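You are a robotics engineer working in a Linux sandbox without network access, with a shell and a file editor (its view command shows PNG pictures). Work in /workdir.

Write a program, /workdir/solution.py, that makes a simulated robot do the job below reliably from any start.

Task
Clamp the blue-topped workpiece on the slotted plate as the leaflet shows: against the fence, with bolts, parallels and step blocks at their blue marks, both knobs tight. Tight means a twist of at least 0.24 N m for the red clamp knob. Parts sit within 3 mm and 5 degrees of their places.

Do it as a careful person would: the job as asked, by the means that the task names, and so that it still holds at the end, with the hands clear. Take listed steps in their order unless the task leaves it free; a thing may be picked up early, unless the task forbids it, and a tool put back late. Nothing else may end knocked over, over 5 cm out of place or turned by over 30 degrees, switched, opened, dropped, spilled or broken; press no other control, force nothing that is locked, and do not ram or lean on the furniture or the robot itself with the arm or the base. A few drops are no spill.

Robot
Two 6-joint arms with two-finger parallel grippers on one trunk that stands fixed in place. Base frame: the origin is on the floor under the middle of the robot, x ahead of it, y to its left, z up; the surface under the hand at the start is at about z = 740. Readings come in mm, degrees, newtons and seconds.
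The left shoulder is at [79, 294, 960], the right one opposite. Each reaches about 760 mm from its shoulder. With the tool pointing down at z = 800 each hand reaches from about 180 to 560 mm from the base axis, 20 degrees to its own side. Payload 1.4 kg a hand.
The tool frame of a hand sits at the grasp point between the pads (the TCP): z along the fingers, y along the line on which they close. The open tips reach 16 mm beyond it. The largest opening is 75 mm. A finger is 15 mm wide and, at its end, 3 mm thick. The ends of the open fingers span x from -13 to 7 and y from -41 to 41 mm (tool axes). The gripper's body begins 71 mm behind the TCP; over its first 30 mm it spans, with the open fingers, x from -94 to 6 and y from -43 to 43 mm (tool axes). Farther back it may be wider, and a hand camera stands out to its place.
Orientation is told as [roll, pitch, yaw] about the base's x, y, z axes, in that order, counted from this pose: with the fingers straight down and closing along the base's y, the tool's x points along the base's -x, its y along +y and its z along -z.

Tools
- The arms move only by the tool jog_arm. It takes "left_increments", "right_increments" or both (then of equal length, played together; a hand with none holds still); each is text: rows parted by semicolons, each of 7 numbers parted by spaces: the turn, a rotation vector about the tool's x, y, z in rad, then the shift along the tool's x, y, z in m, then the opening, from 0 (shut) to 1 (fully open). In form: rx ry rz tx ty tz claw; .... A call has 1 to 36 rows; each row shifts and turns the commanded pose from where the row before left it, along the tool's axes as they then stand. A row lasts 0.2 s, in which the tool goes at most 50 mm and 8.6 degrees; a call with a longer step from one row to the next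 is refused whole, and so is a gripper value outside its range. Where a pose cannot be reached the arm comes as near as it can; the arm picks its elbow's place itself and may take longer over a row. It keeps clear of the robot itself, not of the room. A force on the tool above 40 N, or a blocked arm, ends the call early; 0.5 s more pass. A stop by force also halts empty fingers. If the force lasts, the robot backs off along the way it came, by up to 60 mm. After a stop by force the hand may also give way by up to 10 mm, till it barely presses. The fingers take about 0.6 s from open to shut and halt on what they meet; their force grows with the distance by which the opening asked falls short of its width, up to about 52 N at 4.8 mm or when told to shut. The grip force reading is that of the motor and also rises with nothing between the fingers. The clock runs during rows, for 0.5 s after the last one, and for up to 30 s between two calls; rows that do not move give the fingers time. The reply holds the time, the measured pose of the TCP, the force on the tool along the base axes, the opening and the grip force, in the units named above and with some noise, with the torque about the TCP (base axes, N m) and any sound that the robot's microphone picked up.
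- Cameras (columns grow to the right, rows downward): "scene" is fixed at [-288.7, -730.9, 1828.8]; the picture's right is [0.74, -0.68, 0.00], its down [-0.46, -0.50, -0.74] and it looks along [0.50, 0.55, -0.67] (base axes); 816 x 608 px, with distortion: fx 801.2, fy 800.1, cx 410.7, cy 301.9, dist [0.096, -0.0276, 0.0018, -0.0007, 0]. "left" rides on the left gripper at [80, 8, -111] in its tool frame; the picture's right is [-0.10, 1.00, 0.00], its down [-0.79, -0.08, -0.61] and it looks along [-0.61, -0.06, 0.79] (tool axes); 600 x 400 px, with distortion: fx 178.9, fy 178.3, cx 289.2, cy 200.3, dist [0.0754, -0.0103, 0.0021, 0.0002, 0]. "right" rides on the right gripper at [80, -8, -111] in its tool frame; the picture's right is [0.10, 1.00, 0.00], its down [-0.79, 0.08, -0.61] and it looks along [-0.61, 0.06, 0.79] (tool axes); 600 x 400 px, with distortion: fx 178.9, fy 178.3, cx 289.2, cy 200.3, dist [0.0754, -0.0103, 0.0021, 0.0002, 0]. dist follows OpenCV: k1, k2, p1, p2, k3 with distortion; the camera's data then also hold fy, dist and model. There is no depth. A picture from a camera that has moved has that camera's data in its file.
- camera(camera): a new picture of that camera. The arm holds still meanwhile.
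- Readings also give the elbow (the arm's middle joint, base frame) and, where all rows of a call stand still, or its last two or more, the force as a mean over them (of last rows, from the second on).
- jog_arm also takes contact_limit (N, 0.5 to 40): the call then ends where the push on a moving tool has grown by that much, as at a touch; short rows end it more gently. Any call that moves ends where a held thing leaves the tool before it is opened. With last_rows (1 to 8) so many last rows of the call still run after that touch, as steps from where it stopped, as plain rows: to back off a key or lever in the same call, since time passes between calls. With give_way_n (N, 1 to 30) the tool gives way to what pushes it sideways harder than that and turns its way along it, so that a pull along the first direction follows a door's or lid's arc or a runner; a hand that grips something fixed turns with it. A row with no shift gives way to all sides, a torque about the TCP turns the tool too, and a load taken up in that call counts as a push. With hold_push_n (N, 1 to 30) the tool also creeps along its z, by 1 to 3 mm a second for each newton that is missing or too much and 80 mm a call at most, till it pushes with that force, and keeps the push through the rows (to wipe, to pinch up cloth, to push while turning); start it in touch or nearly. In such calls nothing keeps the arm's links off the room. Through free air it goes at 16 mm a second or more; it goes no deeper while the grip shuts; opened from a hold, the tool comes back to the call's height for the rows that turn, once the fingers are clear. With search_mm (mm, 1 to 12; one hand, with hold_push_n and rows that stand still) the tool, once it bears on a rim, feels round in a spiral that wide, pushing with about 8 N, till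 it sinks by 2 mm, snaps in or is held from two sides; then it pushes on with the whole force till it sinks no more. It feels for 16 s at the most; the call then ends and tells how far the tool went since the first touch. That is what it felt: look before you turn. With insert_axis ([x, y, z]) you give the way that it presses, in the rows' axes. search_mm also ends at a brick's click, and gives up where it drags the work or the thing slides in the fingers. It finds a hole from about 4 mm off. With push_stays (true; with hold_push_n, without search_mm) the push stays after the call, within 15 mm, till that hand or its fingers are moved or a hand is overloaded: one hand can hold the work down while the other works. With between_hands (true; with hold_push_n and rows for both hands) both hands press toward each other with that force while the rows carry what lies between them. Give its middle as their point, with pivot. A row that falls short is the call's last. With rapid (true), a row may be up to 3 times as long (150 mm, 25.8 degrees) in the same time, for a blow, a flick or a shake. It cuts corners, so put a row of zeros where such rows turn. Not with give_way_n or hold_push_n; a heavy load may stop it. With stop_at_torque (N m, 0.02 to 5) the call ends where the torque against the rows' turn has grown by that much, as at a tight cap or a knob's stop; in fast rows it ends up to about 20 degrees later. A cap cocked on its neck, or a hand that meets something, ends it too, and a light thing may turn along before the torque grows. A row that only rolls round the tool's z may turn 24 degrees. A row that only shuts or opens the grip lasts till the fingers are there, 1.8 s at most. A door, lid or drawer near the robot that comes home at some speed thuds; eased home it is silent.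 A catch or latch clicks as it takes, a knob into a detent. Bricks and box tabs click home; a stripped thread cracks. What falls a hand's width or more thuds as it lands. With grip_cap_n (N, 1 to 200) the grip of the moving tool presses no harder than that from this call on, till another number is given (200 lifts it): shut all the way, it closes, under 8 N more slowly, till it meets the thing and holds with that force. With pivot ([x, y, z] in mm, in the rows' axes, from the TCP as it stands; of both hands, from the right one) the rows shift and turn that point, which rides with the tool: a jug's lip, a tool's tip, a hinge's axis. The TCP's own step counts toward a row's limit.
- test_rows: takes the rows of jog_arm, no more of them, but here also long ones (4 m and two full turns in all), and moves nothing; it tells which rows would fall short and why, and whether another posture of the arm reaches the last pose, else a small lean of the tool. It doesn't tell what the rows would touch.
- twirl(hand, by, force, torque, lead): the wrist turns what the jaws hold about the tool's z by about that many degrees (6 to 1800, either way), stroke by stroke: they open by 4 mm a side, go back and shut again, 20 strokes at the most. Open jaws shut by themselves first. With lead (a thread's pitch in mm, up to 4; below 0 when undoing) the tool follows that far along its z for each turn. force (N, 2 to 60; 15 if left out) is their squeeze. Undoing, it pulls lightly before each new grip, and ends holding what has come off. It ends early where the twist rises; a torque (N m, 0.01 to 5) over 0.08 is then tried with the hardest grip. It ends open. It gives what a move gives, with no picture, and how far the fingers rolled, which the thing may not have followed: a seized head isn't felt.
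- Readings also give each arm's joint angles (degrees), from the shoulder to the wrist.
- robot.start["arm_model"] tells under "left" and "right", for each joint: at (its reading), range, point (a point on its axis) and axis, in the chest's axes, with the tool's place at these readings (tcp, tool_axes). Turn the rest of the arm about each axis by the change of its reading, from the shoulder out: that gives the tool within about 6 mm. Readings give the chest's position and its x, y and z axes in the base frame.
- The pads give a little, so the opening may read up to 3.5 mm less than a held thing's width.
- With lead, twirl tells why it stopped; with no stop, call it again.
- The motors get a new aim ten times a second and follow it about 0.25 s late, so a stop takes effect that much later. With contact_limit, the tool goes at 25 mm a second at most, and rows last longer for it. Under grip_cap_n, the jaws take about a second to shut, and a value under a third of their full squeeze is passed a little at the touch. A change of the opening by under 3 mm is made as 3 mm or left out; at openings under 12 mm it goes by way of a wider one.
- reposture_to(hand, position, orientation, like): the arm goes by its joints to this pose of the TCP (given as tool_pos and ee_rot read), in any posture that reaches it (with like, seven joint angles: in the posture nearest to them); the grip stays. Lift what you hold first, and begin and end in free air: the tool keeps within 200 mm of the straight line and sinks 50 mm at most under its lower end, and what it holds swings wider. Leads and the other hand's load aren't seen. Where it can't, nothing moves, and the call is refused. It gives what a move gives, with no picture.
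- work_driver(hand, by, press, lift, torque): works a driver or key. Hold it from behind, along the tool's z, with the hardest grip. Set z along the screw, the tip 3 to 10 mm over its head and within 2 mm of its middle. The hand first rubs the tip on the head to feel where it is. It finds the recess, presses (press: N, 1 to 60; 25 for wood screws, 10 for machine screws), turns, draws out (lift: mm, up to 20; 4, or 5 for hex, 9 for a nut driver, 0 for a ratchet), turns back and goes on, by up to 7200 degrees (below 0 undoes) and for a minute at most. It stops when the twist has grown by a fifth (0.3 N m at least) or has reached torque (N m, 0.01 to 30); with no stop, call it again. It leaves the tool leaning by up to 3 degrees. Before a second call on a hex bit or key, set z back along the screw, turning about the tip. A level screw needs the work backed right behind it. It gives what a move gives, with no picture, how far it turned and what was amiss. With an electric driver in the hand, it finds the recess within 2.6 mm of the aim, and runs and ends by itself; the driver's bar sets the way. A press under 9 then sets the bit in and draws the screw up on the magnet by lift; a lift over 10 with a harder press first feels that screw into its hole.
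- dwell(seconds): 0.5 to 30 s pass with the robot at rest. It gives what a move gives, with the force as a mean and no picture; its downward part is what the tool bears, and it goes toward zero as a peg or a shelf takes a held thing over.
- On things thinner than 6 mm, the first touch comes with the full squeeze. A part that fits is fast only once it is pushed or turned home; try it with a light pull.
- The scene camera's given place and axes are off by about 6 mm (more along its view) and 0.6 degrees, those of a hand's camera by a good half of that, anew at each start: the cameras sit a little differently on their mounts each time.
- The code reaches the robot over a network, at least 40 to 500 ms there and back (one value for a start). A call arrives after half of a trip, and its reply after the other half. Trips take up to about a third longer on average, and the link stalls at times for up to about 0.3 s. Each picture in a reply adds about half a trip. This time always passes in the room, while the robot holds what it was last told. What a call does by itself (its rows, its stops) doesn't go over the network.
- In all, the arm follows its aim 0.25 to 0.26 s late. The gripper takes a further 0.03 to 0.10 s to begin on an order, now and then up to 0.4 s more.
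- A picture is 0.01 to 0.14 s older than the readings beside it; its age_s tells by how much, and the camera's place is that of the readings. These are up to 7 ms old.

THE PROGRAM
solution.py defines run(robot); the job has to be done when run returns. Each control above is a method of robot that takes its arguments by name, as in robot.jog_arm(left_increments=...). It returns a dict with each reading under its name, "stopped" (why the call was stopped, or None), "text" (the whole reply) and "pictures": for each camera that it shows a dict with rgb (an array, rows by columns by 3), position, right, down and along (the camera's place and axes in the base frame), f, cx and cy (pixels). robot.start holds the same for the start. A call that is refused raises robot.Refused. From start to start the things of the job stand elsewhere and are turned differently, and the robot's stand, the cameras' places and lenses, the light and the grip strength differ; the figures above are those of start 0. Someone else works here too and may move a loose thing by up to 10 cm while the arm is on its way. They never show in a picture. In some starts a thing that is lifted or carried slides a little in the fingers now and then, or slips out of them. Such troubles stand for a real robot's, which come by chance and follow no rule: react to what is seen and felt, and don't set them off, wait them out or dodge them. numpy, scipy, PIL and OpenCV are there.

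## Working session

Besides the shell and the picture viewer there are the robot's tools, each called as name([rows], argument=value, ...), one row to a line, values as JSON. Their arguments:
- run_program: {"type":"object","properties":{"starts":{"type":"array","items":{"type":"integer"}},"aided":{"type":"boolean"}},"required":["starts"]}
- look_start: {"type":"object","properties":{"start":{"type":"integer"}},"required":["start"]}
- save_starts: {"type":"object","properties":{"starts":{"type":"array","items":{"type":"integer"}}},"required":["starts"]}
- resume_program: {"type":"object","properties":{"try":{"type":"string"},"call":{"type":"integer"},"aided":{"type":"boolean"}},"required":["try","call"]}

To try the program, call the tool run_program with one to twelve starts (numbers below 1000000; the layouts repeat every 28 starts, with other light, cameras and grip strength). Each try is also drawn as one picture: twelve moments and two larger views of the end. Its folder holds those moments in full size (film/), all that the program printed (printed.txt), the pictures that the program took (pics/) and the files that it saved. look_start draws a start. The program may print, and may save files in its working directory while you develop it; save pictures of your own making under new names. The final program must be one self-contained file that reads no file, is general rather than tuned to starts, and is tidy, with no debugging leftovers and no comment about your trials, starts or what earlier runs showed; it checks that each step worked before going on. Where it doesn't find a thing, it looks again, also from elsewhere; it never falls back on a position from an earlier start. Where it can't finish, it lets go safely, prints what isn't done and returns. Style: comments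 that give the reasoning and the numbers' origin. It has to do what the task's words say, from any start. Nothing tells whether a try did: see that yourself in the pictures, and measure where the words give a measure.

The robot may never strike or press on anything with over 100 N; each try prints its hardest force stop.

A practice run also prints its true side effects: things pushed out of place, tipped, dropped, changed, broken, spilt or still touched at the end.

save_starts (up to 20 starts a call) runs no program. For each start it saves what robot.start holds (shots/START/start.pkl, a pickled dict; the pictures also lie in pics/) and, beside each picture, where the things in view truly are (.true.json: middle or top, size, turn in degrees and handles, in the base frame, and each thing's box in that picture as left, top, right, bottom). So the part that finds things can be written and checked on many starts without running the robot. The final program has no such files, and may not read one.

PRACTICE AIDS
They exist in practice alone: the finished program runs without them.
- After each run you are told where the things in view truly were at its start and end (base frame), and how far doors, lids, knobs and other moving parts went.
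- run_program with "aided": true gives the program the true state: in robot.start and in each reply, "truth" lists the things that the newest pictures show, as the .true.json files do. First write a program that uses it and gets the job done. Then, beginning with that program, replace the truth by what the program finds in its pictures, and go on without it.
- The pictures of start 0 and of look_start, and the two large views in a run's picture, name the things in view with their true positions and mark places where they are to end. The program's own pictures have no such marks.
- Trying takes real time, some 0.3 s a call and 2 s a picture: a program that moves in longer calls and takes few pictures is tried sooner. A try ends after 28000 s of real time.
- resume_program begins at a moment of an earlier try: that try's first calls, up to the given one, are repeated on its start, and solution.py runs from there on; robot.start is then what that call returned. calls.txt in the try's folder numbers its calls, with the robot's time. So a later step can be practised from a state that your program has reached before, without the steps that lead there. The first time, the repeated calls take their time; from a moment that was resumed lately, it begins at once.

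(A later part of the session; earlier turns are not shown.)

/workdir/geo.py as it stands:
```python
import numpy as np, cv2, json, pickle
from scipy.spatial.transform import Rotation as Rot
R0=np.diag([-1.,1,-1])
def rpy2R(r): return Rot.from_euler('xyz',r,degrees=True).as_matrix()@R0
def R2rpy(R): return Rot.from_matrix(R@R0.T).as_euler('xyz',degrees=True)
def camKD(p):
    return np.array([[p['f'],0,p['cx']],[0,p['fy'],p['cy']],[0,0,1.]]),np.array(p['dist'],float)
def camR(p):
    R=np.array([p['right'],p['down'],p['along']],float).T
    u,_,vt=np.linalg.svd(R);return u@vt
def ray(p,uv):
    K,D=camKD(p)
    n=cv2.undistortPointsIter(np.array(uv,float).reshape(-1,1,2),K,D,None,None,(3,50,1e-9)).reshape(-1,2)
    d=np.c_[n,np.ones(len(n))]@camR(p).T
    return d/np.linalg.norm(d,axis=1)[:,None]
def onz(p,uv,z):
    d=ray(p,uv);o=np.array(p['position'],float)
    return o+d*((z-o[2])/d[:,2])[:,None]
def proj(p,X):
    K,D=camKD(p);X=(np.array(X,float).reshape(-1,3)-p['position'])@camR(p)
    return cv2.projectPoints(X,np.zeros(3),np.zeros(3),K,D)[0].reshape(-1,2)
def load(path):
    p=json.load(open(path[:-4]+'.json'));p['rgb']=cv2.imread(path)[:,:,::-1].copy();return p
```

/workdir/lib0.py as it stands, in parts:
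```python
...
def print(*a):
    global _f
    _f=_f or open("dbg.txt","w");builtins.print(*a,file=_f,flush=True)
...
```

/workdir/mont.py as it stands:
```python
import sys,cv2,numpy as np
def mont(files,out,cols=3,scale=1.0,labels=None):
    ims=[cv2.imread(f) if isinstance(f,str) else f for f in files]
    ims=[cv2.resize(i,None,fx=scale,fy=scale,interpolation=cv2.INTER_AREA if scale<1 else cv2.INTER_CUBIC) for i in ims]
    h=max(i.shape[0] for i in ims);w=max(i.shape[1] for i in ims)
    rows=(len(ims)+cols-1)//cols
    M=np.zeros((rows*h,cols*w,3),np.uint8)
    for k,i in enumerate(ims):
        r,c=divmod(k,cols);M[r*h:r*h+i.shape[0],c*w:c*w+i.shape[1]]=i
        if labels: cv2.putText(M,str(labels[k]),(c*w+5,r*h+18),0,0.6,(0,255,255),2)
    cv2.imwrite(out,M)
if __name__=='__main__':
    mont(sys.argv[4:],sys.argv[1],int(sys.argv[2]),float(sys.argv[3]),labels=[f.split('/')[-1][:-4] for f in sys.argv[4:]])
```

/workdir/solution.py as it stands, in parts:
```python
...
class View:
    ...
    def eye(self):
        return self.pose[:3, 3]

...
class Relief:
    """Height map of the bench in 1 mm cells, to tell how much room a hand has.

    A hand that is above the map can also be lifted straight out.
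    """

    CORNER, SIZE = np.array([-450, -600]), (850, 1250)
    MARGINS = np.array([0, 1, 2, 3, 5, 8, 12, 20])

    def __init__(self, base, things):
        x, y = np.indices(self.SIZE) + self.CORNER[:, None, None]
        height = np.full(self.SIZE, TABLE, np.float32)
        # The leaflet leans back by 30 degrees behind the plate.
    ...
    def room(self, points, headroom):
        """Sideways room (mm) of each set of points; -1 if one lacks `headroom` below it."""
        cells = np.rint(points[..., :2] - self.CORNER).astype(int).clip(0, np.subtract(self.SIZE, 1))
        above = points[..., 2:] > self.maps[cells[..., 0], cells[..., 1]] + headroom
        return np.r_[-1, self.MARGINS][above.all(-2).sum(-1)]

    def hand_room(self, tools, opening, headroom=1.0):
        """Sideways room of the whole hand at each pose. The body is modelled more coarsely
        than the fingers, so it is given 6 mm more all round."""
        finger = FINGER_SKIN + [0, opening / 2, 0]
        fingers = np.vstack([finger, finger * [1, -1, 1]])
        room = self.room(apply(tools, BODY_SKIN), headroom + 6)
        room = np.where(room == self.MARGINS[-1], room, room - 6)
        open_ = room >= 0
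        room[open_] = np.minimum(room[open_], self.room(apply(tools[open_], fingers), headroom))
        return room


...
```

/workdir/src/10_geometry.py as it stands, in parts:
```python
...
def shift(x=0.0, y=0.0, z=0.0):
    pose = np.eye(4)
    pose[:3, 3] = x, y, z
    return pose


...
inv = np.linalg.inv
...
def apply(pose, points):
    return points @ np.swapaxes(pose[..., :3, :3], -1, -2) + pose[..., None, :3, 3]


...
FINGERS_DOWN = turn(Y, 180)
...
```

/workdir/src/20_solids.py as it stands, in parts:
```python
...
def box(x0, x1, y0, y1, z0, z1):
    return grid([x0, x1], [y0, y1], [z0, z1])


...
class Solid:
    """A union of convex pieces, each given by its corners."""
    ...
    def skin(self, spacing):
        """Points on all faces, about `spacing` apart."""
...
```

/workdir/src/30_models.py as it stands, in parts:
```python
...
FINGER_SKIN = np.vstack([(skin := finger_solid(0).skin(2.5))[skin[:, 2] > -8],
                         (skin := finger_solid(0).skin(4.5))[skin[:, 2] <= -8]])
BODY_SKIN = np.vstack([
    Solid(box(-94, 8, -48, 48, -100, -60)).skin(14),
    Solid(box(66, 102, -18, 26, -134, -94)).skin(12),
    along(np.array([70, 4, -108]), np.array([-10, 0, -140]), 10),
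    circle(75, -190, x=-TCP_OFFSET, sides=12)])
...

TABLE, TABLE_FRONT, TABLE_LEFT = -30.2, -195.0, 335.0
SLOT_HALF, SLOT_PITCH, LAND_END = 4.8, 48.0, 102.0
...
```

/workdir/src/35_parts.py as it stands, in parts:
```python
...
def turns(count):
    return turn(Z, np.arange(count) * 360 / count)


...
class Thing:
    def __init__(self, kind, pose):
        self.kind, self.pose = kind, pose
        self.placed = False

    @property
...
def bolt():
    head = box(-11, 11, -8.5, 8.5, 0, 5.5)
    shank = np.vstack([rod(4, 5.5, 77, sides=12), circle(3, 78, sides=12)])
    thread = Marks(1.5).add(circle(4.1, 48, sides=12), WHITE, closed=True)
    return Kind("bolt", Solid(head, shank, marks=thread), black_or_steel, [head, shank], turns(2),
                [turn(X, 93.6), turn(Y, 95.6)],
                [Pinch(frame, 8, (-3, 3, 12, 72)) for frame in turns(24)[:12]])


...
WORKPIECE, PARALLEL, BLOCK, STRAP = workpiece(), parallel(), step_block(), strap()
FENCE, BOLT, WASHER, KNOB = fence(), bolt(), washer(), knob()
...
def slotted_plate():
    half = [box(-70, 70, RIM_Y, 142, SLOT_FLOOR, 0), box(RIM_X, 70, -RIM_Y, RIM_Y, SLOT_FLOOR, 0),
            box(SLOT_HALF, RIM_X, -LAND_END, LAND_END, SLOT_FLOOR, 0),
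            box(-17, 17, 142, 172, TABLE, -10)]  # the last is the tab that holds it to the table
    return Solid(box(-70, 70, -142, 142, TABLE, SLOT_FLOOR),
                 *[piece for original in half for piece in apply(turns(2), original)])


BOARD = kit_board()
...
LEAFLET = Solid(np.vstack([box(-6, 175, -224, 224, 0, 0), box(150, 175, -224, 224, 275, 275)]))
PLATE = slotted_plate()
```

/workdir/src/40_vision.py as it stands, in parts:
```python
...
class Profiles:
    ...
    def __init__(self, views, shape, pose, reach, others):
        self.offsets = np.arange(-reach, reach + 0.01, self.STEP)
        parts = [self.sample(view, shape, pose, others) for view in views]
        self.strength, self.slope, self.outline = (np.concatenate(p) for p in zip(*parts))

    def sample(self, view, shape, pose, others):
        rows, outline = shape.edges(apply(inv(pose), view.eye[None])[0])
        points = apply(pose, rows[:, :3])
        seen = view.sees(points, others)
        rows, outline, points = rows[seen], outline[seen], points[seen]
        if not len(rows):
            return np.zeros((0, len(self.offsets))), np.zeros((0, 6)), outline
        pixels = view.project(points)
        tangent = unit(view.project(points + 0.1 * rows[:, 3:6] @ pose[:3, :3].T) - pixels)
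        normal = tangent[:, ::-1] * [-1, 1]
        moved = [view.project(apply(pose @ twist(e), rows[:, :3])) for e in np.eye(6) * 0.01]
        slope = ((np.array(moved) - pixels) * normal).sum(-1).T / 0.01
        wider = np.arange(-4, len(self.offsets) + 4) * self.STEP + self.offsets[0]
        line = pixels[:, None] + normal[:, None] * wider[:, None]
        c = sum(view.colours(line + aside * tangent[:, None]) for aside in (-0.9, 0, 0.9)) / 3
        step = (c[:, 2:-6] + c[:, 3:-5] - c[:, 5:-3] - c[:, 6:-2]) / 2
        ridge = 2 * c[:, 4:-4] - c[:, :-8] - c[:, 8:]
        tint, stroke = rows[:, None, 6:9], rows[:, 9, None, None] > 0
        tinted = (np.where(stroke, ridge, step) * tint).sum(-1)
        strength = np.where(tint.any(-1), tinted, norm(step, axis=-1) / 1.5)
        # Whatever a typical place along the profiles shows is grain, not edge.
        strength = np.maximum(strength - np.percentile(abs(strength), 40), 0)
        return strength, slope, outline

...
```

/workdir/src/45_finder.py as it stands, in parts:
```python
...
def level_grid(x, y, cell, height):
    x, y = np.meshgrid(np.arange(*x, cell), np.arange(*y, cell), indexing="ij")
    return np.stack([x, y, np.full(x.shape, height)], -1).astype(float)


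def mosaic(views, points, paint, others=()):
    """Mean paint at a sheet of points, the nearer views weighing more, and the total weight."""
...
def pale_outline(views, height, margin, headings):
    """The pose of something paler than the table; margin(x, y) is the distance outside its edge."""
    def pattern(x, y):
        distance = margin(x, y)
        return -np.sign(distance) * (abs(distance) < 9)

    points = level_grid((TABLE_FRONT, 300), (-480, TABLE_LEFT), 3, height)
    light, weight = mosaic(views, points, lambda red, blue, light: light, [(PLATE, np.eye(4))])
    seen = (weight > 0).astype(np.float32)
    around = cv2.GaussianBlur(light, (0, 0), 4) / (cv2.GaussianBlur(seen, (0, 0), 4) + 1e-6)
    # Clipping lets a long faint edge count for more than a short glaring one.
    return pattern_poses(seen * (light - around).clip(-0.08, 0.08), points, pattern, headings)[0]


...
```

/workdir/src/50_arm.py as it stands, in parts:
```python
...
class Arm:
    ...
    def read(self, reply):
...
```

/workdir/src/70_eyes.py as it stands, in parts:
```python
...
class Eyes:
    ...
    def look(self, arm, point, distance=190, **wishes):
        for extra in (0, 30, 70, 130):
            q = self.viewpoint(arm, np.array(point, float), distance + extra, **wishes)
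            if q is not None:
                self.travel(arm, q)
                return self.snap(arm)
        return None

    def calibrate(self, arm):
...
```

View /workdir/start0/pics/000_scene.png

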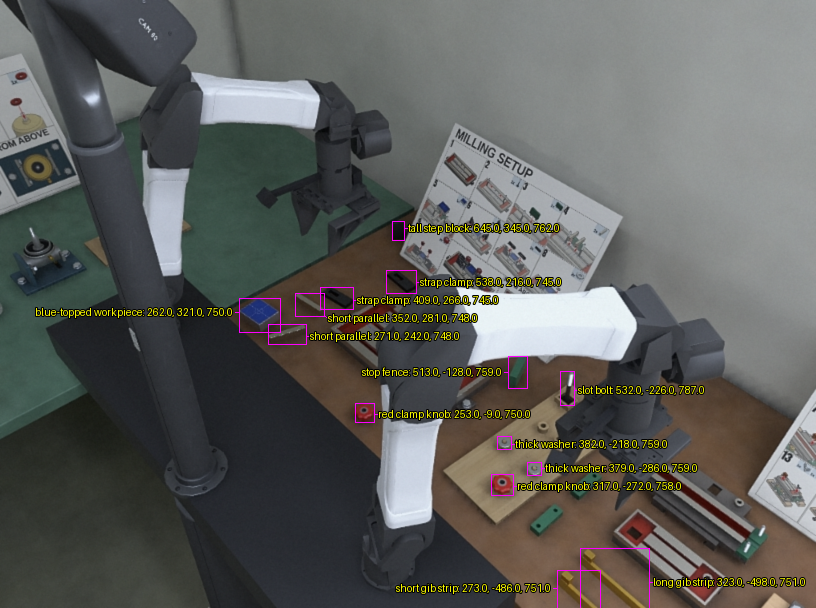

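```bash
cd /workdir && python - <<'E'
import re
p='src/40_vision.py';s=open(p).read()
s=s.replace("""        parts = [self.sample(view, shape, pose, others) for view in views]
        self.strength""","""        parts = [(np.zeros((0, len(self.offsets))), np.zeros((0, 6)), np.zeros(0, bool))]
        parts += filter(None, (self.sample(view, shape, pose, others) for view in views))
        self.strength""")
s=s.replace("""            return np.zeros((0, len(self.offsets))), np.zeros((0, 6)), outline
""","""            return None
""")
open(p,'w').write(s)
E
export OMP_NUM_THREADS=1; (python t_close.py 'RUNS[:4]' > tmp/c1.txt 2>&1 &) ; python t_close.py 'RUNS[4:]' > tmp/c2.txt 2>&1; sleep 5; cat tmp/c1.txt tmp/c2.txt
```

```text
workpiece 31:0.81+0.74[2 0 u] 37:0.79+0.75[1 0] 40:0.85+0.68[2 1 u] 44:0.87+0.58[2 0 u]
parallel 31:0.43+0.52[85 91] 31:0.81+0.47[0 0] 37:0.67+0.39[1 0] 37:0.31+0.51[20 1] 40:0.55+0.23[29 0] 40:0.89+0.47[1 0 u] 44:0.73+0.09[51 91] 44:0.85+0.37[1 0]
step block 31:0.86+0.64[1 0] 31:0.85+0.49[2 0 u] 37:0.82+0.82[3 0] 37:0.79+0.86[5 1 u] 40:0.90+0.88[1 0] 40:0.80+0.67[1 0 u] 44:0.83+0.57[2 1 u] 44:0.78+0.71[2 0 u]
strap 31:0.79+0.76[0 0] 31:0.57+0.54[0 0] 37:0.89+0.80[1 0] 37:0.80+0.66[3 0 u] 40:0.79+0.54[1 1] 40:0.92+0.83[2 0 u] 44:0.61+0.36[2 1] 44:0.90+0.70[2 0 u]
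fence 31:0.89+0.30[4 0 u] 37:0.82+0.31[5 12 T13 u] 40:0.87+0.54[2 90 T90 u] 44:0.72+0.73[52 30]
bolt 31:0.25+0.71[88 95 u] 31:0.72+0.44[5 0 u] 37:0.40+0.51[6 22 u] 37:0.70+0.56[22 67 u] 40:0.69+0.59[2 0 u] 40:0.71+0.51[1 1 u] 44:0.73+0.46[3 0] 44:0.72+0.37[1 1 u]
washer 31:0.72+0.50[1 0] 31:0.47+0.80[1 0 u] 37:0.66+0.49[3 1] 37:0.59+0.55[4 1 u] 40:0.63+0.60[2 0] 40:0.66+0.68[2 0 u] 44:0.69+0.42[1 0] 44:0.72+0.37[1 0]
knob 31:0.58+0.45[2 180 T180] 31:0.65+0.41[2 0 u] 37:0.75+0.48[1 0] 37:0.54+0.42[1 0] 40:0.72+0.55[1 0] 40:0.70+0.62[2 0 u] 44:0.77+0.69[1 0] 44:0.66+0.35[2 0 T13 u]
workpiece 46:0.77+0.60[2 0 u] 48:0.87+0.49[1 0] 51:0.89+0.54[1 0] 53:0.77+0.76[4 0 u] 54:0.80+0.80[3 180 u]
parallel 46:0.76+0.41[0 0] 46:0.79+0.45[1 1] 48:0.75+0.42[1 1] 48:0.60+0.70[2 0 u] 51:0.84+0.42[1 1] 51:0.60+0.29[14 0 u] 53:0.83+0.50[1 0] 53:0.44+0.33[3 1 u] 54:0.75+0.57[2 0] 54:0.28+0.28[10 1]
step block 46:0.76+0.71[1 0] 46:0.90+0.88[2 0 u] 48:0.68+0.53[1 0] 48:0.87+0.41[4 0 u] 51:0.85+0.79[1 0 u] 51:0.64+0.46[2 1 u] 53:0.60+0.37[38 91] 53:0.48+0.25[42 38 u] 54:0.76+0.70[3 0 u] 54:0.88+0.93[3 0 u]
strap 46:0.79+0.73[2 1] 46:0.92+0.72[1 0] 48:0.90+0.62[4 0 u] 48:0.44+0.14[8 15] 51:0.88+0.71[1 0] 51:0.89+0.76[2 0 u] 53:0.88+0.86[3 0 u] 53:0.90+0.78[0 0] 54:0.84+0.91[3 0 u] 54:0.90+0.87[1 0 u]
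fence 46:0.81+0.81[3 0 u] 48:0.90+0.36[3 0] 51:0.91+0.52[2 0 u] 53:0.60+0.37[16 90 T80 u] 54:0.75+0.76[3 1 u]
bolt 46:0.69+0.64[3 1 u] 46:0.72+0.51[3 13 u] 48:0.58+0.36[5 0] 48:0.71+0.44[5 1 u] 51:0.57+0.61[6 29 u] 51:0.69+0.52[22 88 u] 53:0.58+0.38[88 117 u] 53:0.37+0.73[17 70 u] 54:0.57+0.72[67 18 u] 54:0.68+0.62[2 8 u]
washer 46:0.60+0.50[2 0] 46:0.39+0.80[2 0 u] 48:0.74+0.44[1 1] 48:0.56+0.69[1 1 u] 51:0.67+0.47[1 1] 51:0.51+0.79[1 1 u] 53:0.61+0.39[2 0] 53:0.72+0.39[1 0 u] 54:0.69+0.57[1 0] 54:0.47+0.82[1 0 u]
knob 46:0.67+0.44[2 0] 46:0.72+0.60[3 54 T49 u] 48:0.66+0.67[2 0 u] 48:0.65+0.27[2 0 T12 u] 51:0.59+0.49[2 180 T180 u] 51:0.68+0.43[2 0 u] 53:0.75+0.59[1 0] 53:0.75+0.56[1 0] 54:0.54+0.61[3 180 T180] 54:0.75+0.56[3 0 u]
```

```bash
cd /workdir && cat tab.py; python tab.py | cut -c1-330
```

```text
import json,pickle,numpy as np
for s in range(28):
    th={}
    for c in ('scene','left','right'):
        for t in json.load(open(f'shots/{s}/pics/000_{c}.true.json'))['things']:
            th[(t['name'],tuple(t['centre']))]=t
    d=pickle.load(open(f'shots/{s}/start.pkl','rb'))
    print('==',s,'L',d['left_tool_pos'],'R',d['right_tool_pos'],'chest',d['chest position'],'scene',d['pictures']['scene']['position'],d['pictures']['scene']['f'],d['pictures']['left']['f'],d['pictures']['right']['f'])
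    out=[]
    for (n,c),t in sorted(th.items()):
        out.append(f"{n.split()[-1][:5]}({c[0]:.0f},{c[1]:.0f},{t['foot_top_z'][0]:.0f};{t['yaw']:.0f}{'' if t['tilt']==0 else ' T%d'%t['tilt']})")
    print('  ',' '.join(out))
== 0 L [338.3, 204.3, 965.3] R [279.7, -439.6, 990.9] chest [-0.0, -0.0, 960.2] scene [-288.7 -730.9 1828.8] 801.2 178.9 178.9
   workp(262,321,740;96) strip(323,-498,740;0) knob(253,-9,740;-31) knob(317,-272,748;178) strip(273,-486,740;0) paral(271,242,740;72) paral(352,281,740;-173) bolt(529,-294,748;-93) bolt(532,-226,748;-93) fence(513,-128,740;-157) clamp(409,266,740;-82) clamp(538,216,740;-94) block(543,124,740;83) block(645,345,740;-131) washe(37
== 1 L [249.6, 478.0, 963.7] R [274.6, -447.2, 963.9] chest [0.1, -0.2, 959.9] scene [ 128.2 -487.  1659.5] 722.9 178.9 178.9
   workp(292,365,740;-88) strip(373,-448,740;0) knob(291,-142,740;-163) knob(296,-272,740;35) strip(323,-436,740;0) paral(381,279,740;-87) paral(401,373,740;-160) bolt(585,-193,748;-91) bolt(586,-125,748;-91) fence(597,-270,740;64) clamp(586,256,740;-54) clamp(606,343,740;-91) block(669,318,740;-158) block(672,385,740;18) washe(
== 2 L [254.3, 475.9, 1023.1] R [271.9, -449.6, 998.3] chest [0.1, -0.2, 960.1] scene [ 105.1 -448.3 1692.7] 695.5 178.9 178.9
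   workp(299,210,740;-100) strip(373,-498,740;0) knob(339,-68,740;119) knob(386,-243,748;121) strip(323,-486,740;0) paral(378,260,740;-23) paral(483,313,740;91) bolt(567,-158,748;-74) bolt(585,-223,748;-74) fence(494,-191,750;-97) clamp(489,231,740;179) clamp(570,319,740;-136) block(597,235,740;-172) block(649,330,740;-121) wash
== 3 L [277.1, 443.2, 1012.9] R [301.0, -145.5, 966.0] chest [0.0, 0.0, 960.0] scene [-275.4 -850.3 2160.8] 801.2 178.9 178.9
   cap(330,-405,740;0) workp(262,272,740;-30) board(409,-289,740;-86) knob(223,-346,740;-57) knob(292,-193,740;-67 T180) paral(275,88,740;-17) paral(353,219,740;-7) bolt(517,-248,748;-86) bolt(521,-316,748;-86) fence(531,-80,740;153) clamp(429,250,740;-95) clamp(578,231,740;-60) block(497,155,740;91) block(645,259,740;-64) washe
== 4 L [232.7, 494.3, 1024.7] R [287.0, -425.9, 962.3] chest [0.2, 0.1, 960.0] scene [  10.   879.9 1071.6] 656.0 178.9 178.9
   workp(257,184,740;-82) strip(323,-448,740;0) knob(240,-55,740;-57) knob(259,-245,740;-137) strip(273,-436,740;0) paral(284,367,740;-139) paral(481,353,740;3) bolt(535,-246,748;-93) bolt(539,-178,748;-93) fence(506,-172,748;78) clamp(420,315,740;-91) clamp(545,347,740;-100) block(518,260,740;134) block(701,373,740;-20) washe(3
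== 5 L [284.1, 430.8, 1001.7] R [331.8, -213.4, 965.7] chest [0.1, -0.1, 960.1] scene [ 256.   -81.6 1807.1] 613.7 178.9 178.9
   cap(430,-405,740;0) workp(354,234,740;146) board(500,-272,740;-90) knob(358,-146,740;-98) knob(378,-267,748;37) paral(383,123,740;-63) paral(463,219,740;-20) bolt(610,-306,748;-90) bolt(610,-238,748;-90) fence(550,-355,740;161) clamp(537,219,740;-118) clamp(602,268,740;-80) block(607,135,740;-7) block(662,191,740;60) washe(46
== 6 L [288.8, 425.1, 963.0] R [322.5, -226.4, 965.6] chest [0.1, 0.0, 960.1] scene [  94.5  439.  1611.6] 743.3 178.9 178.9
   workp(369,172,740;22) bowl(260,615,748;0) knob(332,-334,740;177) knob(389,-242,740;-172) washe(330,615,757;0) paral(450,150,740;-137) paral(584,190,740;-93) bolt(617,-379,748;-91) bolt(618,-311,748;-91) fence(509,-311,748;-96) clamp(546,270,740;89) clamp(671,172,740;-113) block(641,75,740;173) block(733,207,740;105) washe(467
== 7 L [318.9, 95.6, 966.2] R [284.5, -173.7, 1016.5] chest [0.0, -0.0, 959.8] scene [ 119.7 -773.2 1265.4] 673.8 178.9 178.9
   cap(330,-405,740;0) workp(246,243,740;174) board(400,-272,740;-90) knob(254,-113,740;171) knob(268,-348,740;118) paral(317,170,740;-45) paral(350,257,740;-91) bolt(510,-306,748;-90) bolt(510,-238,748;-90) fence(455,-243,748;92) clamp(341,316,740;37) clamp(500,218,740;113) block(579,296,740;6) block(584,229,740;-43) washe(360,
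== 8 L [244.7, 485.3, 1028.1] R [317.5, -100.8, 965.9] chest [0.1, -0.1, 960.1] scene [-285.4  967.9 1518.7] 801.2 178.9 178.9
   cap(380,-305,740;0) workp(306,373,740;-167) board(455,-198,740;-97) knob(304,-91,740;152) knob(311,-196,748;94) paral(349,242,740;-92) paral(372,299,740;-123) bolt(560,-244,748;-97) bolt(568,-176,748;-97) fence(511,-93,740;176) clamp(458,356,740;-81) clamp(515,322,740;-80) block(574,247,740;-73) block(600,315,740;-91) washe(4
== 9 L [349.9, 189.2, 965.9] R [269.7, -457.4, 963.7] chest [-0.1, -0.1, 960.0] scene [ 230.3 -195.7 1840.9] 453.0 178.9 178.9
   workp(356,236,740;45) strip(423,-498,740;0) knob(327,-211,740;135) knob(351,-57,740;-36) strip(373,-486,740;0) paral(368,141,740;-33) paral(451,246,740;-83) bolt(627,-173,748;-86) bolt(632,-241,748;-86) fence(572,-158,738;-94 T13) clamp(532,274,740;-86) clamp(612,255,740;137) block(637,155,740;150) block(760,321,740;55) washe
== 10 L [242.5, 489.0, 963.4] R [323.9, -84.3, 965.7] chest [0.0, -0.1, 960.0] scene [  97.8 -166.4 2088.5] 801.2 178.9 178.9
   cap(380,-305,740;0) workp(321,348,740;-125) board(450,-172,740;-90) knob(307,-279,740;-137) knob(307,-10,740;123) paral(305,250,740;-58) paral(411,372,740;105) bolt(560,-206,748;-90) bolt(560,-138,748;-90) fence(477,-211,748;-24) clamp(498,352,740;-82) clamp(543,343,740;-90) block(579,207,740;-149) block(593,329,740;180) wash
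== 11 L [250.4, 107.0, 1018.0] R [271.9, -449.9, 988.2] chest [0.0, -0.1, 959.9] scene [ 174.1  220.6 1759.5] 693.8 178.9 178.9
   workp(282,286,740;-65) strip(323,-498,740;0) knob(237,-243,740;-69) knob(301,-144,740;164) strip(273,-486,740;0) paral(364,286,740;145) paral(371,362,740;-109) bolt(520,-288,748;-93) bolt(524,-220,748;-93) fence(446,-131,740;-47) clamp(444,323,740;-81) clamp(505,307,740;-79) block(536,201,740;56) block(614,313,740;-35) washe(
== 12 L [292.6, 420.7, 1008.0] R [305.0, -249.4, 987.1] chest [0.1, 0.0, 960.1] scene [ 251.9  -48.1 1836. ] 629.5 178.9 178.9
   workp(362,228,740;-158) board(500,-322,740;-90) bowl(260,615,748;0) knob(361,-462,740;50) knob(402,-221,740;-112) washe(330,615,757;0) paral(398,134,740;131) paral(621,98,740;-75) bolt(610,-356,748;-90) bolt(610,-288,748;-90) fence(568,-364,748;-96 T90) clamp(501,152,740;168) clamp(602,207,740;-94) block(623,-27,740;97) block
== 13 L [286.4, 425.9, 986.5] R [320.5, -224.3, 965.0] chest [-0.0, 0.0, 960.0] scene [ 120.   232.3 1760.6] 736.6 178.9 178.9
   workp(265,211,740;-73) board(426,-287,740;-85) nut(285,615,748;0) knob(230,-239,740;-121) knob(269,-401,740;75) paral(354,230,740;-64) paral(382,161,740;-40) bolt(532,-243,748;-85) bolt(538,-311,748;-85) fence(462,-245,748;-6) clamp(449,145,740;93) clamp(604,216,740;-73) block(531,-21,740;-160) block(545,240,740;-87) washe(38
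== 14 L [269.9, 45.7, 965.8] R [314.3, -237.1, 1021.5] chest [0.0, -0.1, 959.9] scene [-175.5 -606.2 1944.7] 801.2 178.9 178.9
   cap(330,-405,740;0) workp(281,230,740;146) board(426,-259,740;-92) knob(249,-127,740;122) knob(313,-290,748;-92) paral(259,150,740;-122) paral(389,289,740;-20) bolt(535,-297,748;-92) bolt(537,-229,748;-92) fence(537,-374,740;145) clamp(424,207,740;150) clamp(498,271,740;-86) block(523,108,740;-3) block(538,184,740;-86) washe(
== 15 L [273.8, 451.2, 963.2] R [253.5, -476.4, 963.5] chest [-0.2, 0.1, 960.0] scene [-322.5  945.6 2101.1] 801.2 178.9 178.9
   workp(310,210,740;-164) strip(373,-548,740;0) knob(312,-188,740;176) knob(354,-318,748;-36) strip(323,-536,740;0) paral(356,327,740;172) paral(411,190,740;73) bolt(586,-273,748;-88) bolt(588,-341,748;-88) fence(555,-148,740;51) clamp(499,239,740;-92) clamp(595,260,740;-86) block(568,106,740;168) block(673,249,740;71) washe(43
== 16 L [285.1, 435.9, 964.1] R [295.3, -155.0, 1004.1] chest [0.0, 0.1, 960.0] scene [ -21.2 -979.3 1574.8] 801.2 178.9 178.9
   workp(347,264,740;-87) bowl(260,665,748;0) knob(349,-413,738;-19 T13) knob(409,-225,748;113) washe(330,665,757;0) paral(388,133,740;-66) paral(454,231,740;-92) bolt(599,-292,748;-95) bolt(604,-225,748;-95) fence(524,-359,740;150) clamp(542,223,740;-90) clamp(603,226,740;-88) block(617,113,740;107) block(711,261,740;53) washe(
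== 17 L [267.1, 455.1, 963.5] R [256.6, -467.7, 1009.4] chest [-0.2, 0.1, 960.2] scene [ 197.6 -202.1 1820.1] 593.6 178.9 178.9
   workp(306,124,740;10) strip(373,-548,740;0) knob(280,-128,740;-82) knob(346,-339,748;70) strip(323,-536,740;0) paral(451,229,740;-148) paral(467,318,740;15) bolt(578,-334,748;-95) bolt(583,-266,748;-95) fence(546,-182,740;86) clamp(349,231,740;126) clamp(557,103,740;-87) block(586,177,740;176) block(671,249,740;-150) washe(42
== 18 L [302.1, 400.6, 963.0] R [209.6, -515.2, 1006.6] chest [0.0, 0.0, 959.9] scene [ -187.3 -1074.4  2158.3] 801.2 178.9 178.9
   workp(316,221,740;-37) bowl(210,565,748;0) nut(335,565,748;0) knob(313,-251,740;174) knob(319,-445,731;-101 T49) washe(280,565,757;0) paral(384,103,740;28) paral(461,142,740;-128) bolt(589,-428,748;-91) bolt(591,-360,748;-91) fence(515,-393,750;-91) clamp(464,223,740;-104) clamp(533,113,740;-117) block(573,-9,740;156) block(6
== 19 L [267.1, 62.6, 965.8] R [247.3, -482.1, 1024.8] chest [-0.2, -0.1, 960.0] scene [  66.     3.4 2128.3] 801.2 178.9 178.9
   workp(314,171,740;-21) strip(373,-548,740;0) knob(256,-270,740;-158) knob(384,-302,748;-168) strip(323,-536,740;0) paral(319,323,740;81) paral(396,239,740;27) bolt(583,-247,748;-84) bolt(590,-315,748;-84) fence(492,-201,740;66 T90) clamp(495,254,740;-92) clamp(567,234,740;-101) block(607,75,740;-82) block(717,246,740;30) wash
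== 20 L [310.9, 368.4, 963.6] R [267.3, -291.8, 964.0] chest [0.0, 0.1, 960.0] scene [  89.8   59.2 1795.3] 674.2 178.9 178.9
   workp(204,15,740;166) board(368,-359,740;-89) nut(235,565,748;0) knob(251,-380,748;138) knob(277,-479,738;-94 T12) paral(285,124,740;140) paral(406,124,740;93) bolt(477,-322,748;-89) bolt(479,-390,748;-89) fence(406,-446,740;-12) clamp(390,182,740;-92) clamp(500,87,740;-79) block(473,-20,740;-17) block(557,180,740;-92) washe(
== 21 L [293.1, 415.0, 963.8] R [306.5, -247.6, 965.2] chest [0.1, 0.1, 960.0] scene [  -65.  -1285.4  1793.1] 801.2 178.9 178.9
   workp(371,220,740;169) bowl(260,615,748;0) knob(352,-104,740;-152) knob(362,-367,748;-96) washe(330,615,757;0) paral(371,108,740;-72) paral(387,6,740;103) bolt(594,-279,748;-79) bolt(607,-346,748;-79) fence(529,-366,748;32) clamp(544,164,740;-91) clamp(600,194,740;-91) block(634,106,740;76) block(688,200,740;-154) washe(447,-
== 22 L [268.6, 52.6, 965.6] R [293.4, -158.9, 1007.0] chest [-0.2, 0.1, 960.0] scene [ 217.8 -643.5 1555.1] 603.2 178.9 178.9
   cap(330,-455,740;0) workp(266,228,740;-148) board(403,-359,740;-90) knob(263,-99,740;-11) knob(315,-259,740;41) paral(314,121,740;180) paral(356,184,740;158) bolt(513,-393,748;-90) bolt(513,-325,748;-90) fence(442,-229,740;-25) clamp(445,178,740;-81) clamp(510,173,740;81) block(518,65,740;-18) block(631,214,740;-48) washe(363
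== 23 L [297.2, 408.2, 995.3] R [303.7, -250.2, 988.7] chest [0.1, 0.0, 960.1] scene [   70.2 -1047.2  1654.9] 801.2 178.9 178.9
   workp(371,113,740;-60) nut(335,565,748;0) knob(288,-298,740;132 T180) knob(300,-482,740;-12) washe(280,565,757;0) paral(304,174,740;12) paral(450,141,740;-174) bolt(584,-390,748;-92) bolt(587,-322,748;-92) fence(541,-319,748;58) clamp(502,130,740;-87) clamp(570,171,740;-65) block(597,48,740;-109) block(715,158,740;72) washe(4
== 24 L [311.6, 122.2, 965.9] R [295.5, -154.6, 989.7] chest [-0.2, -0.0, 959.9] scene [ -46.5 -990.6 1499.8] 801.2 178.9 178.9
   cap(330,-405,740;0) workp(266,270,740;-119) board(369,-293,740;-88) knob(233,-349,748;156) knob(275,-185,740;-51 T180) paral(315,187,740;-133) paral(468,308,740;-86) bolt(477,-254,748;-88) bolt(480,-322,748;-88) fence(422,-184,740;85) clamp(385,322,740;57) clamp(513,259,740;-163) block(494,196,740;-96) block(646,264,740;6) wa
== 25 L [264.7, 63.0, 995.6] R [332.7, -295.0, 965.1] chest [0.0, -0.1, 960.0] scene [  -49.8 -1045.5  1587.1] 801.2 178.9 178.9
   cap(430,-455,740;0) cap(525,-455,740;0) workp(386,238,740;173) knob(382,-233,740;-144) knob(391,-292,740;7) paral(354,42,740;159) paral(476,239,740;176) bolt(685,-319,748;-88) bolt(688,-387,748;-88) fence(649,-379,746;136 T80) clamp(522,152,740;-18) clamp(582,232,740;-83) block(643,-61,740;-21) block(651,169,740;-34) washe(53
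== 26 L [315.2, 113.3, 966.0] R [318.6, -233.8, 987.6] chest [-0.0, 0.1, 960.1] scene [ -49.1  309.7 2077.2] 766.3 178.9 178.9
   cap(280,-405,740;0) workp(246,261,740;-112) board(343,-255,740;-91) knob(197,-381,740;-36) knob(219,-153,740;-18 T180) paral(218,145,740;-130) paral(315,228,740;-1) bolt(452,-292,748;-91) bolt(454,-224,748;-91) fence(537,-327,740;133) clamp(395,243,740;-90) clamp(465,193,740;-86) block(477,116,740;-109) block(500,292,740;-25)
== 27 L [271.6, 38.4, 966.1] R [322.4, -226.6, 965.2] chest [-0.2, 0.1, 960.2] scene [  21.6 -906.4 1781.6] 801.2 178.9 178.9
   cap(330,-505,740;0) workp(265,219,740;149) board(411,-395,740;-84) knob(238,-389,740;-51) knob(268,-260,740;-146) paral(316,111,740;-7) paral(474,193,740;82) bolt(517,-349,748;-84) bolt(524,-417,748;-84) fence(485,-267,740;89) clamp(432,116,740;70) clamp(494,113,740;-105) block(526,-20,740;-39) block(553,227,740;91) washe(368
```

```bash
cd /workdir && cat > src/60_bench.py <<'E'


# ---------------------------------------------------------------- the bench

class Relief:
    """Height map of the bench in 1 mm cells, to tell how much room a hand has.

    A hand that is above the map can also be lifted straight out.
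    """

    CORNER, SIZE = np.array([-450, -600]), (850, 1250)
    MARGINS = np.array([0, 1, 2, 3, 5, 8, 12, 20])

    def __init__(self, solids):
        height = np.full(self.SIZE, TABLE, np.float32)
        for solid, pose in solids:
            self.stamp(height, solid, pose)
        discs = [cv2.getStructuringElement(cv2.MORPH_ELLIPSE, (2 * m + 1,) * 2) if m < 6
                 else np.ones((int(1.7 * m) | 1,) * 2, np.uint8) for m in self.MARGINS]
        self.maps = np.stack([cv2.dilate(height, disc) for disc in discs], -1)

    def stamp(self, height, solid, pose):
        for piece, planes in zip(solid.pieces, solid.planes):
            corners = apply(pose, piece)[:, :2] - self.CORNER
            low = np.floor(corners.min(0)).astype(int).clip(0, self.SIZE)
            high = np.ceil(corners.max(0) + 1).astype(int).clip(0, self.SIZE)
            x, y = np.ogrid[low[0]:high[0], low[1]:high[1]]
            top, bottom = np.inf, -np.inf
            for a, b, c, d in np.unique(planes, axis=0) @ inv(pose):
                level = a * (x + self.CORNER[0]) + b * (y + self.CORNER[1]) + d
                if c > -1e-4:
                    top = np.minimum(top, -level / max(c, 1e-4))
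                else:
                    bottom = np.maximum(bottom, -level / c)
            cells = height[low[0]:high[0], low[1]:high[1]]
            np.maximum(cells, top, out=cells, where=top > bottom, casting="unsafe")

    def below(self, points):
        """The greatest height within each of the MARGINS round the points."""
        cells = np.rint(points[..., :2] - self.CORNER).astype(int).clip(0, np.subtract(self.SIZE, 1))
        return self.maps[cells[..., 0], cells[..., 1]]

    def room(self, points, headroom):
        """Sideways room (mm) of each set of points; -1 if one lacks `headroom` below it."""
        above = points[..., 2:].astype(np.float32) - np.float32(headroom) > self.below(points)
        return np.r_[-1, self.MARGINS][above.all(-2).sum(-1)]

    def hand_room(self, tools, opening, headroom=1.0):
        """Sideways room of the whole hand at each pose. The body is modelled more coarsely
        than the fingers, so it is given 5 mm more all round."""
        room = self.room(apply(tools, BODY_SKIN), headroom + 5)
        room = np.where(room == self.MARGINS[-1], room, room - 5)
        opening = np.broadcast_to(opening, room.shape)
        for side in (1, -1):
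            free = room >= 0
            finger = (FINGER_SKIN + opening[free, None, None] * [0, 0.5, 0]) * [1, side, 1]
            room[free] = np.minimum(room[free], self.room(apply(tools[free], finger), headroom))
        return room


class Bench:
    """What is known to lie where."""

    PARTS = {BOLT: 2, FENCE: 1, PARALLEL: 2, WORKPIECE: 1, BLOCK: 2, STRAP: 2, WASHER: 2, KNOB: 2}
    CELL = 2.5
    LITTER_TOP = TABLE + 24  # the other jobs' parts on this table are no higher

    def __init__(self):
        self.things = [Thing(kind) for kind, count in self.PARTS.items() for _ in range(count)]
        self.fixtures = {PLATE: np.eye(4), LEAFLET_ZONE: shift(z=TABLE)}
        self.table = level_grid((TABLE_FRONT, 330), (TABLE_RIGHT, TABLE_LEFT), self.CELL, TABLE)
        self.litter = np.zeros(self.table.shape[:2], bool)  # where things of no known kind lie
        self.bare = np.zeros(self.table.shape[:2], bool)  # where the table itself was seen

    def solids(self, but=()):
        return [*self.fixtures.items(),
                *[(t.kind.solid, t.pose) for t in self.things if t.pose is not None and t not in but]]

    def relief(self, but=()):
        return Relief(self.solids(but))

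    def ground(self, centre, half):
        """The part of the table within `half` of a point, raised where board or plate lie."""
        first, last = self.cells(centre - half), self.cells(centre + half)
        points = self.table[first[0]:last[0] + 1, first[1]:last[1] + 1].copy()
        for solid, half_size, top in ((BOARD, (150, 62), TABLE + 8), (PLATE, (70, 142), 0)):
            if solid in self.fixtures:
                local = apply(inv(self.fixtures[solid]), points)[..., :2]
                points[(abs(local) < half_size).all(-1), 2] = top
        return points

    def cells(self, points):
        cells = np.rint((points[..., :2] - self.table[0, 0, :2]) / self.CELL).astype(int)
        return cells.clip(0, np.subtract(self.litter.shape, 1))

    def in_litter(self, points):
        """For each set of points, how deep (mm) it may dip into things of no known kind."""
        i, j = np.moveaxis(self.cells(points), -1, 0)
        return (self.litter[i, j] * (self.LITTER_TOP - points[..., 2])).max(-1, initial=0)

    def chart(self, views):
        """Note where the table is bare and where something unknown covers it."""
        covered, weight = mosaic(views, self.table, not_table, self.solids())
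        # Parts hide some of the table in each view; only what is never bare has a footing there.
        self.litter = cv2.morphologyEx(np.uint8(covered > 0.75), cv2.MORPH_OPEN, np.ones((3, 3))) > 0
        self.bare |= (covered < 0.5) & (weight > 0)
        self.bare &= ~self.litter
E
python - <<'E'
p='/workdir/src/30_models.py';s=open(p).read()
s=s.replace("TABLE, TABLE_FRONT, TABLE_LEFT = -30.2, -195.0, 335.0","TABLE, TABLE_FRONT, TABLE_LEFT, TABLE_RIGHT = -30.2, -195.0, 335.0, -480.0")
s=s.replace("Solid(box(66, 102, -18, 26, -134, -94)).skin(12)","Solid(box(66, 102, -24, 24, -134, -94)).skin(12)").replace("np.array([70, 4, -108])","np.array([70, 0, -108])")
open(p,'w').write(s)
p='/workdir/src/35_parts.py';s=open(p).read()
s=s.replace("""    def __init__(self, kind, pose):
        self.kind, self.pose = kind, pose
        self.placed = False
""","""    def __init__(self, kind, pose=None):
        self.kind, self.pose = kind, pose  # no pose: it is not found, or it is in a hand
        self.goal = None
""")
s=s.replace("for frame in turns(24)[:12]])","for frame in turns(8)[:4]])")
s=s.replace("PLATE = slotted_plate()","""# Until the leaflet is seen, the hands keep out of all the room in which it may stand.
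LEAFLET_ZONE = Solid(LEAFLET.corners * [1, 1.3, 1] + [175, -20, 0])
BEAM = Solid(box(-150, 150, -410, 410, 700, 900))  # it carries the arms; base frame
PLATE = slotted_plate()""")
open(p,'w').write(s)
p='/workdir/src/45_finder.py';s=open(p).read()
s=s.replace("(-480, TABLE_LEFT)","(TABLE_RIGHT, TABLE_LEFT)")
open(p,'w').write(s)
E
python - <<'E'
from dev import *
print(len(FINGER_SKIN),len(BODY_SKIN))
b=Bench();t=time.time();r=b.relief();print(time.time()-t)
tools=np.array([shift(0,0,50+i*.01)@FINGERS_DOWN for i in range(1000)]);t=time.time();print(r.hand_room(tools,40)[:3],time.time()-t)
E
```

```text
962 257
0.06194639205932617
[20 20 20] 0.22527265548706055
```

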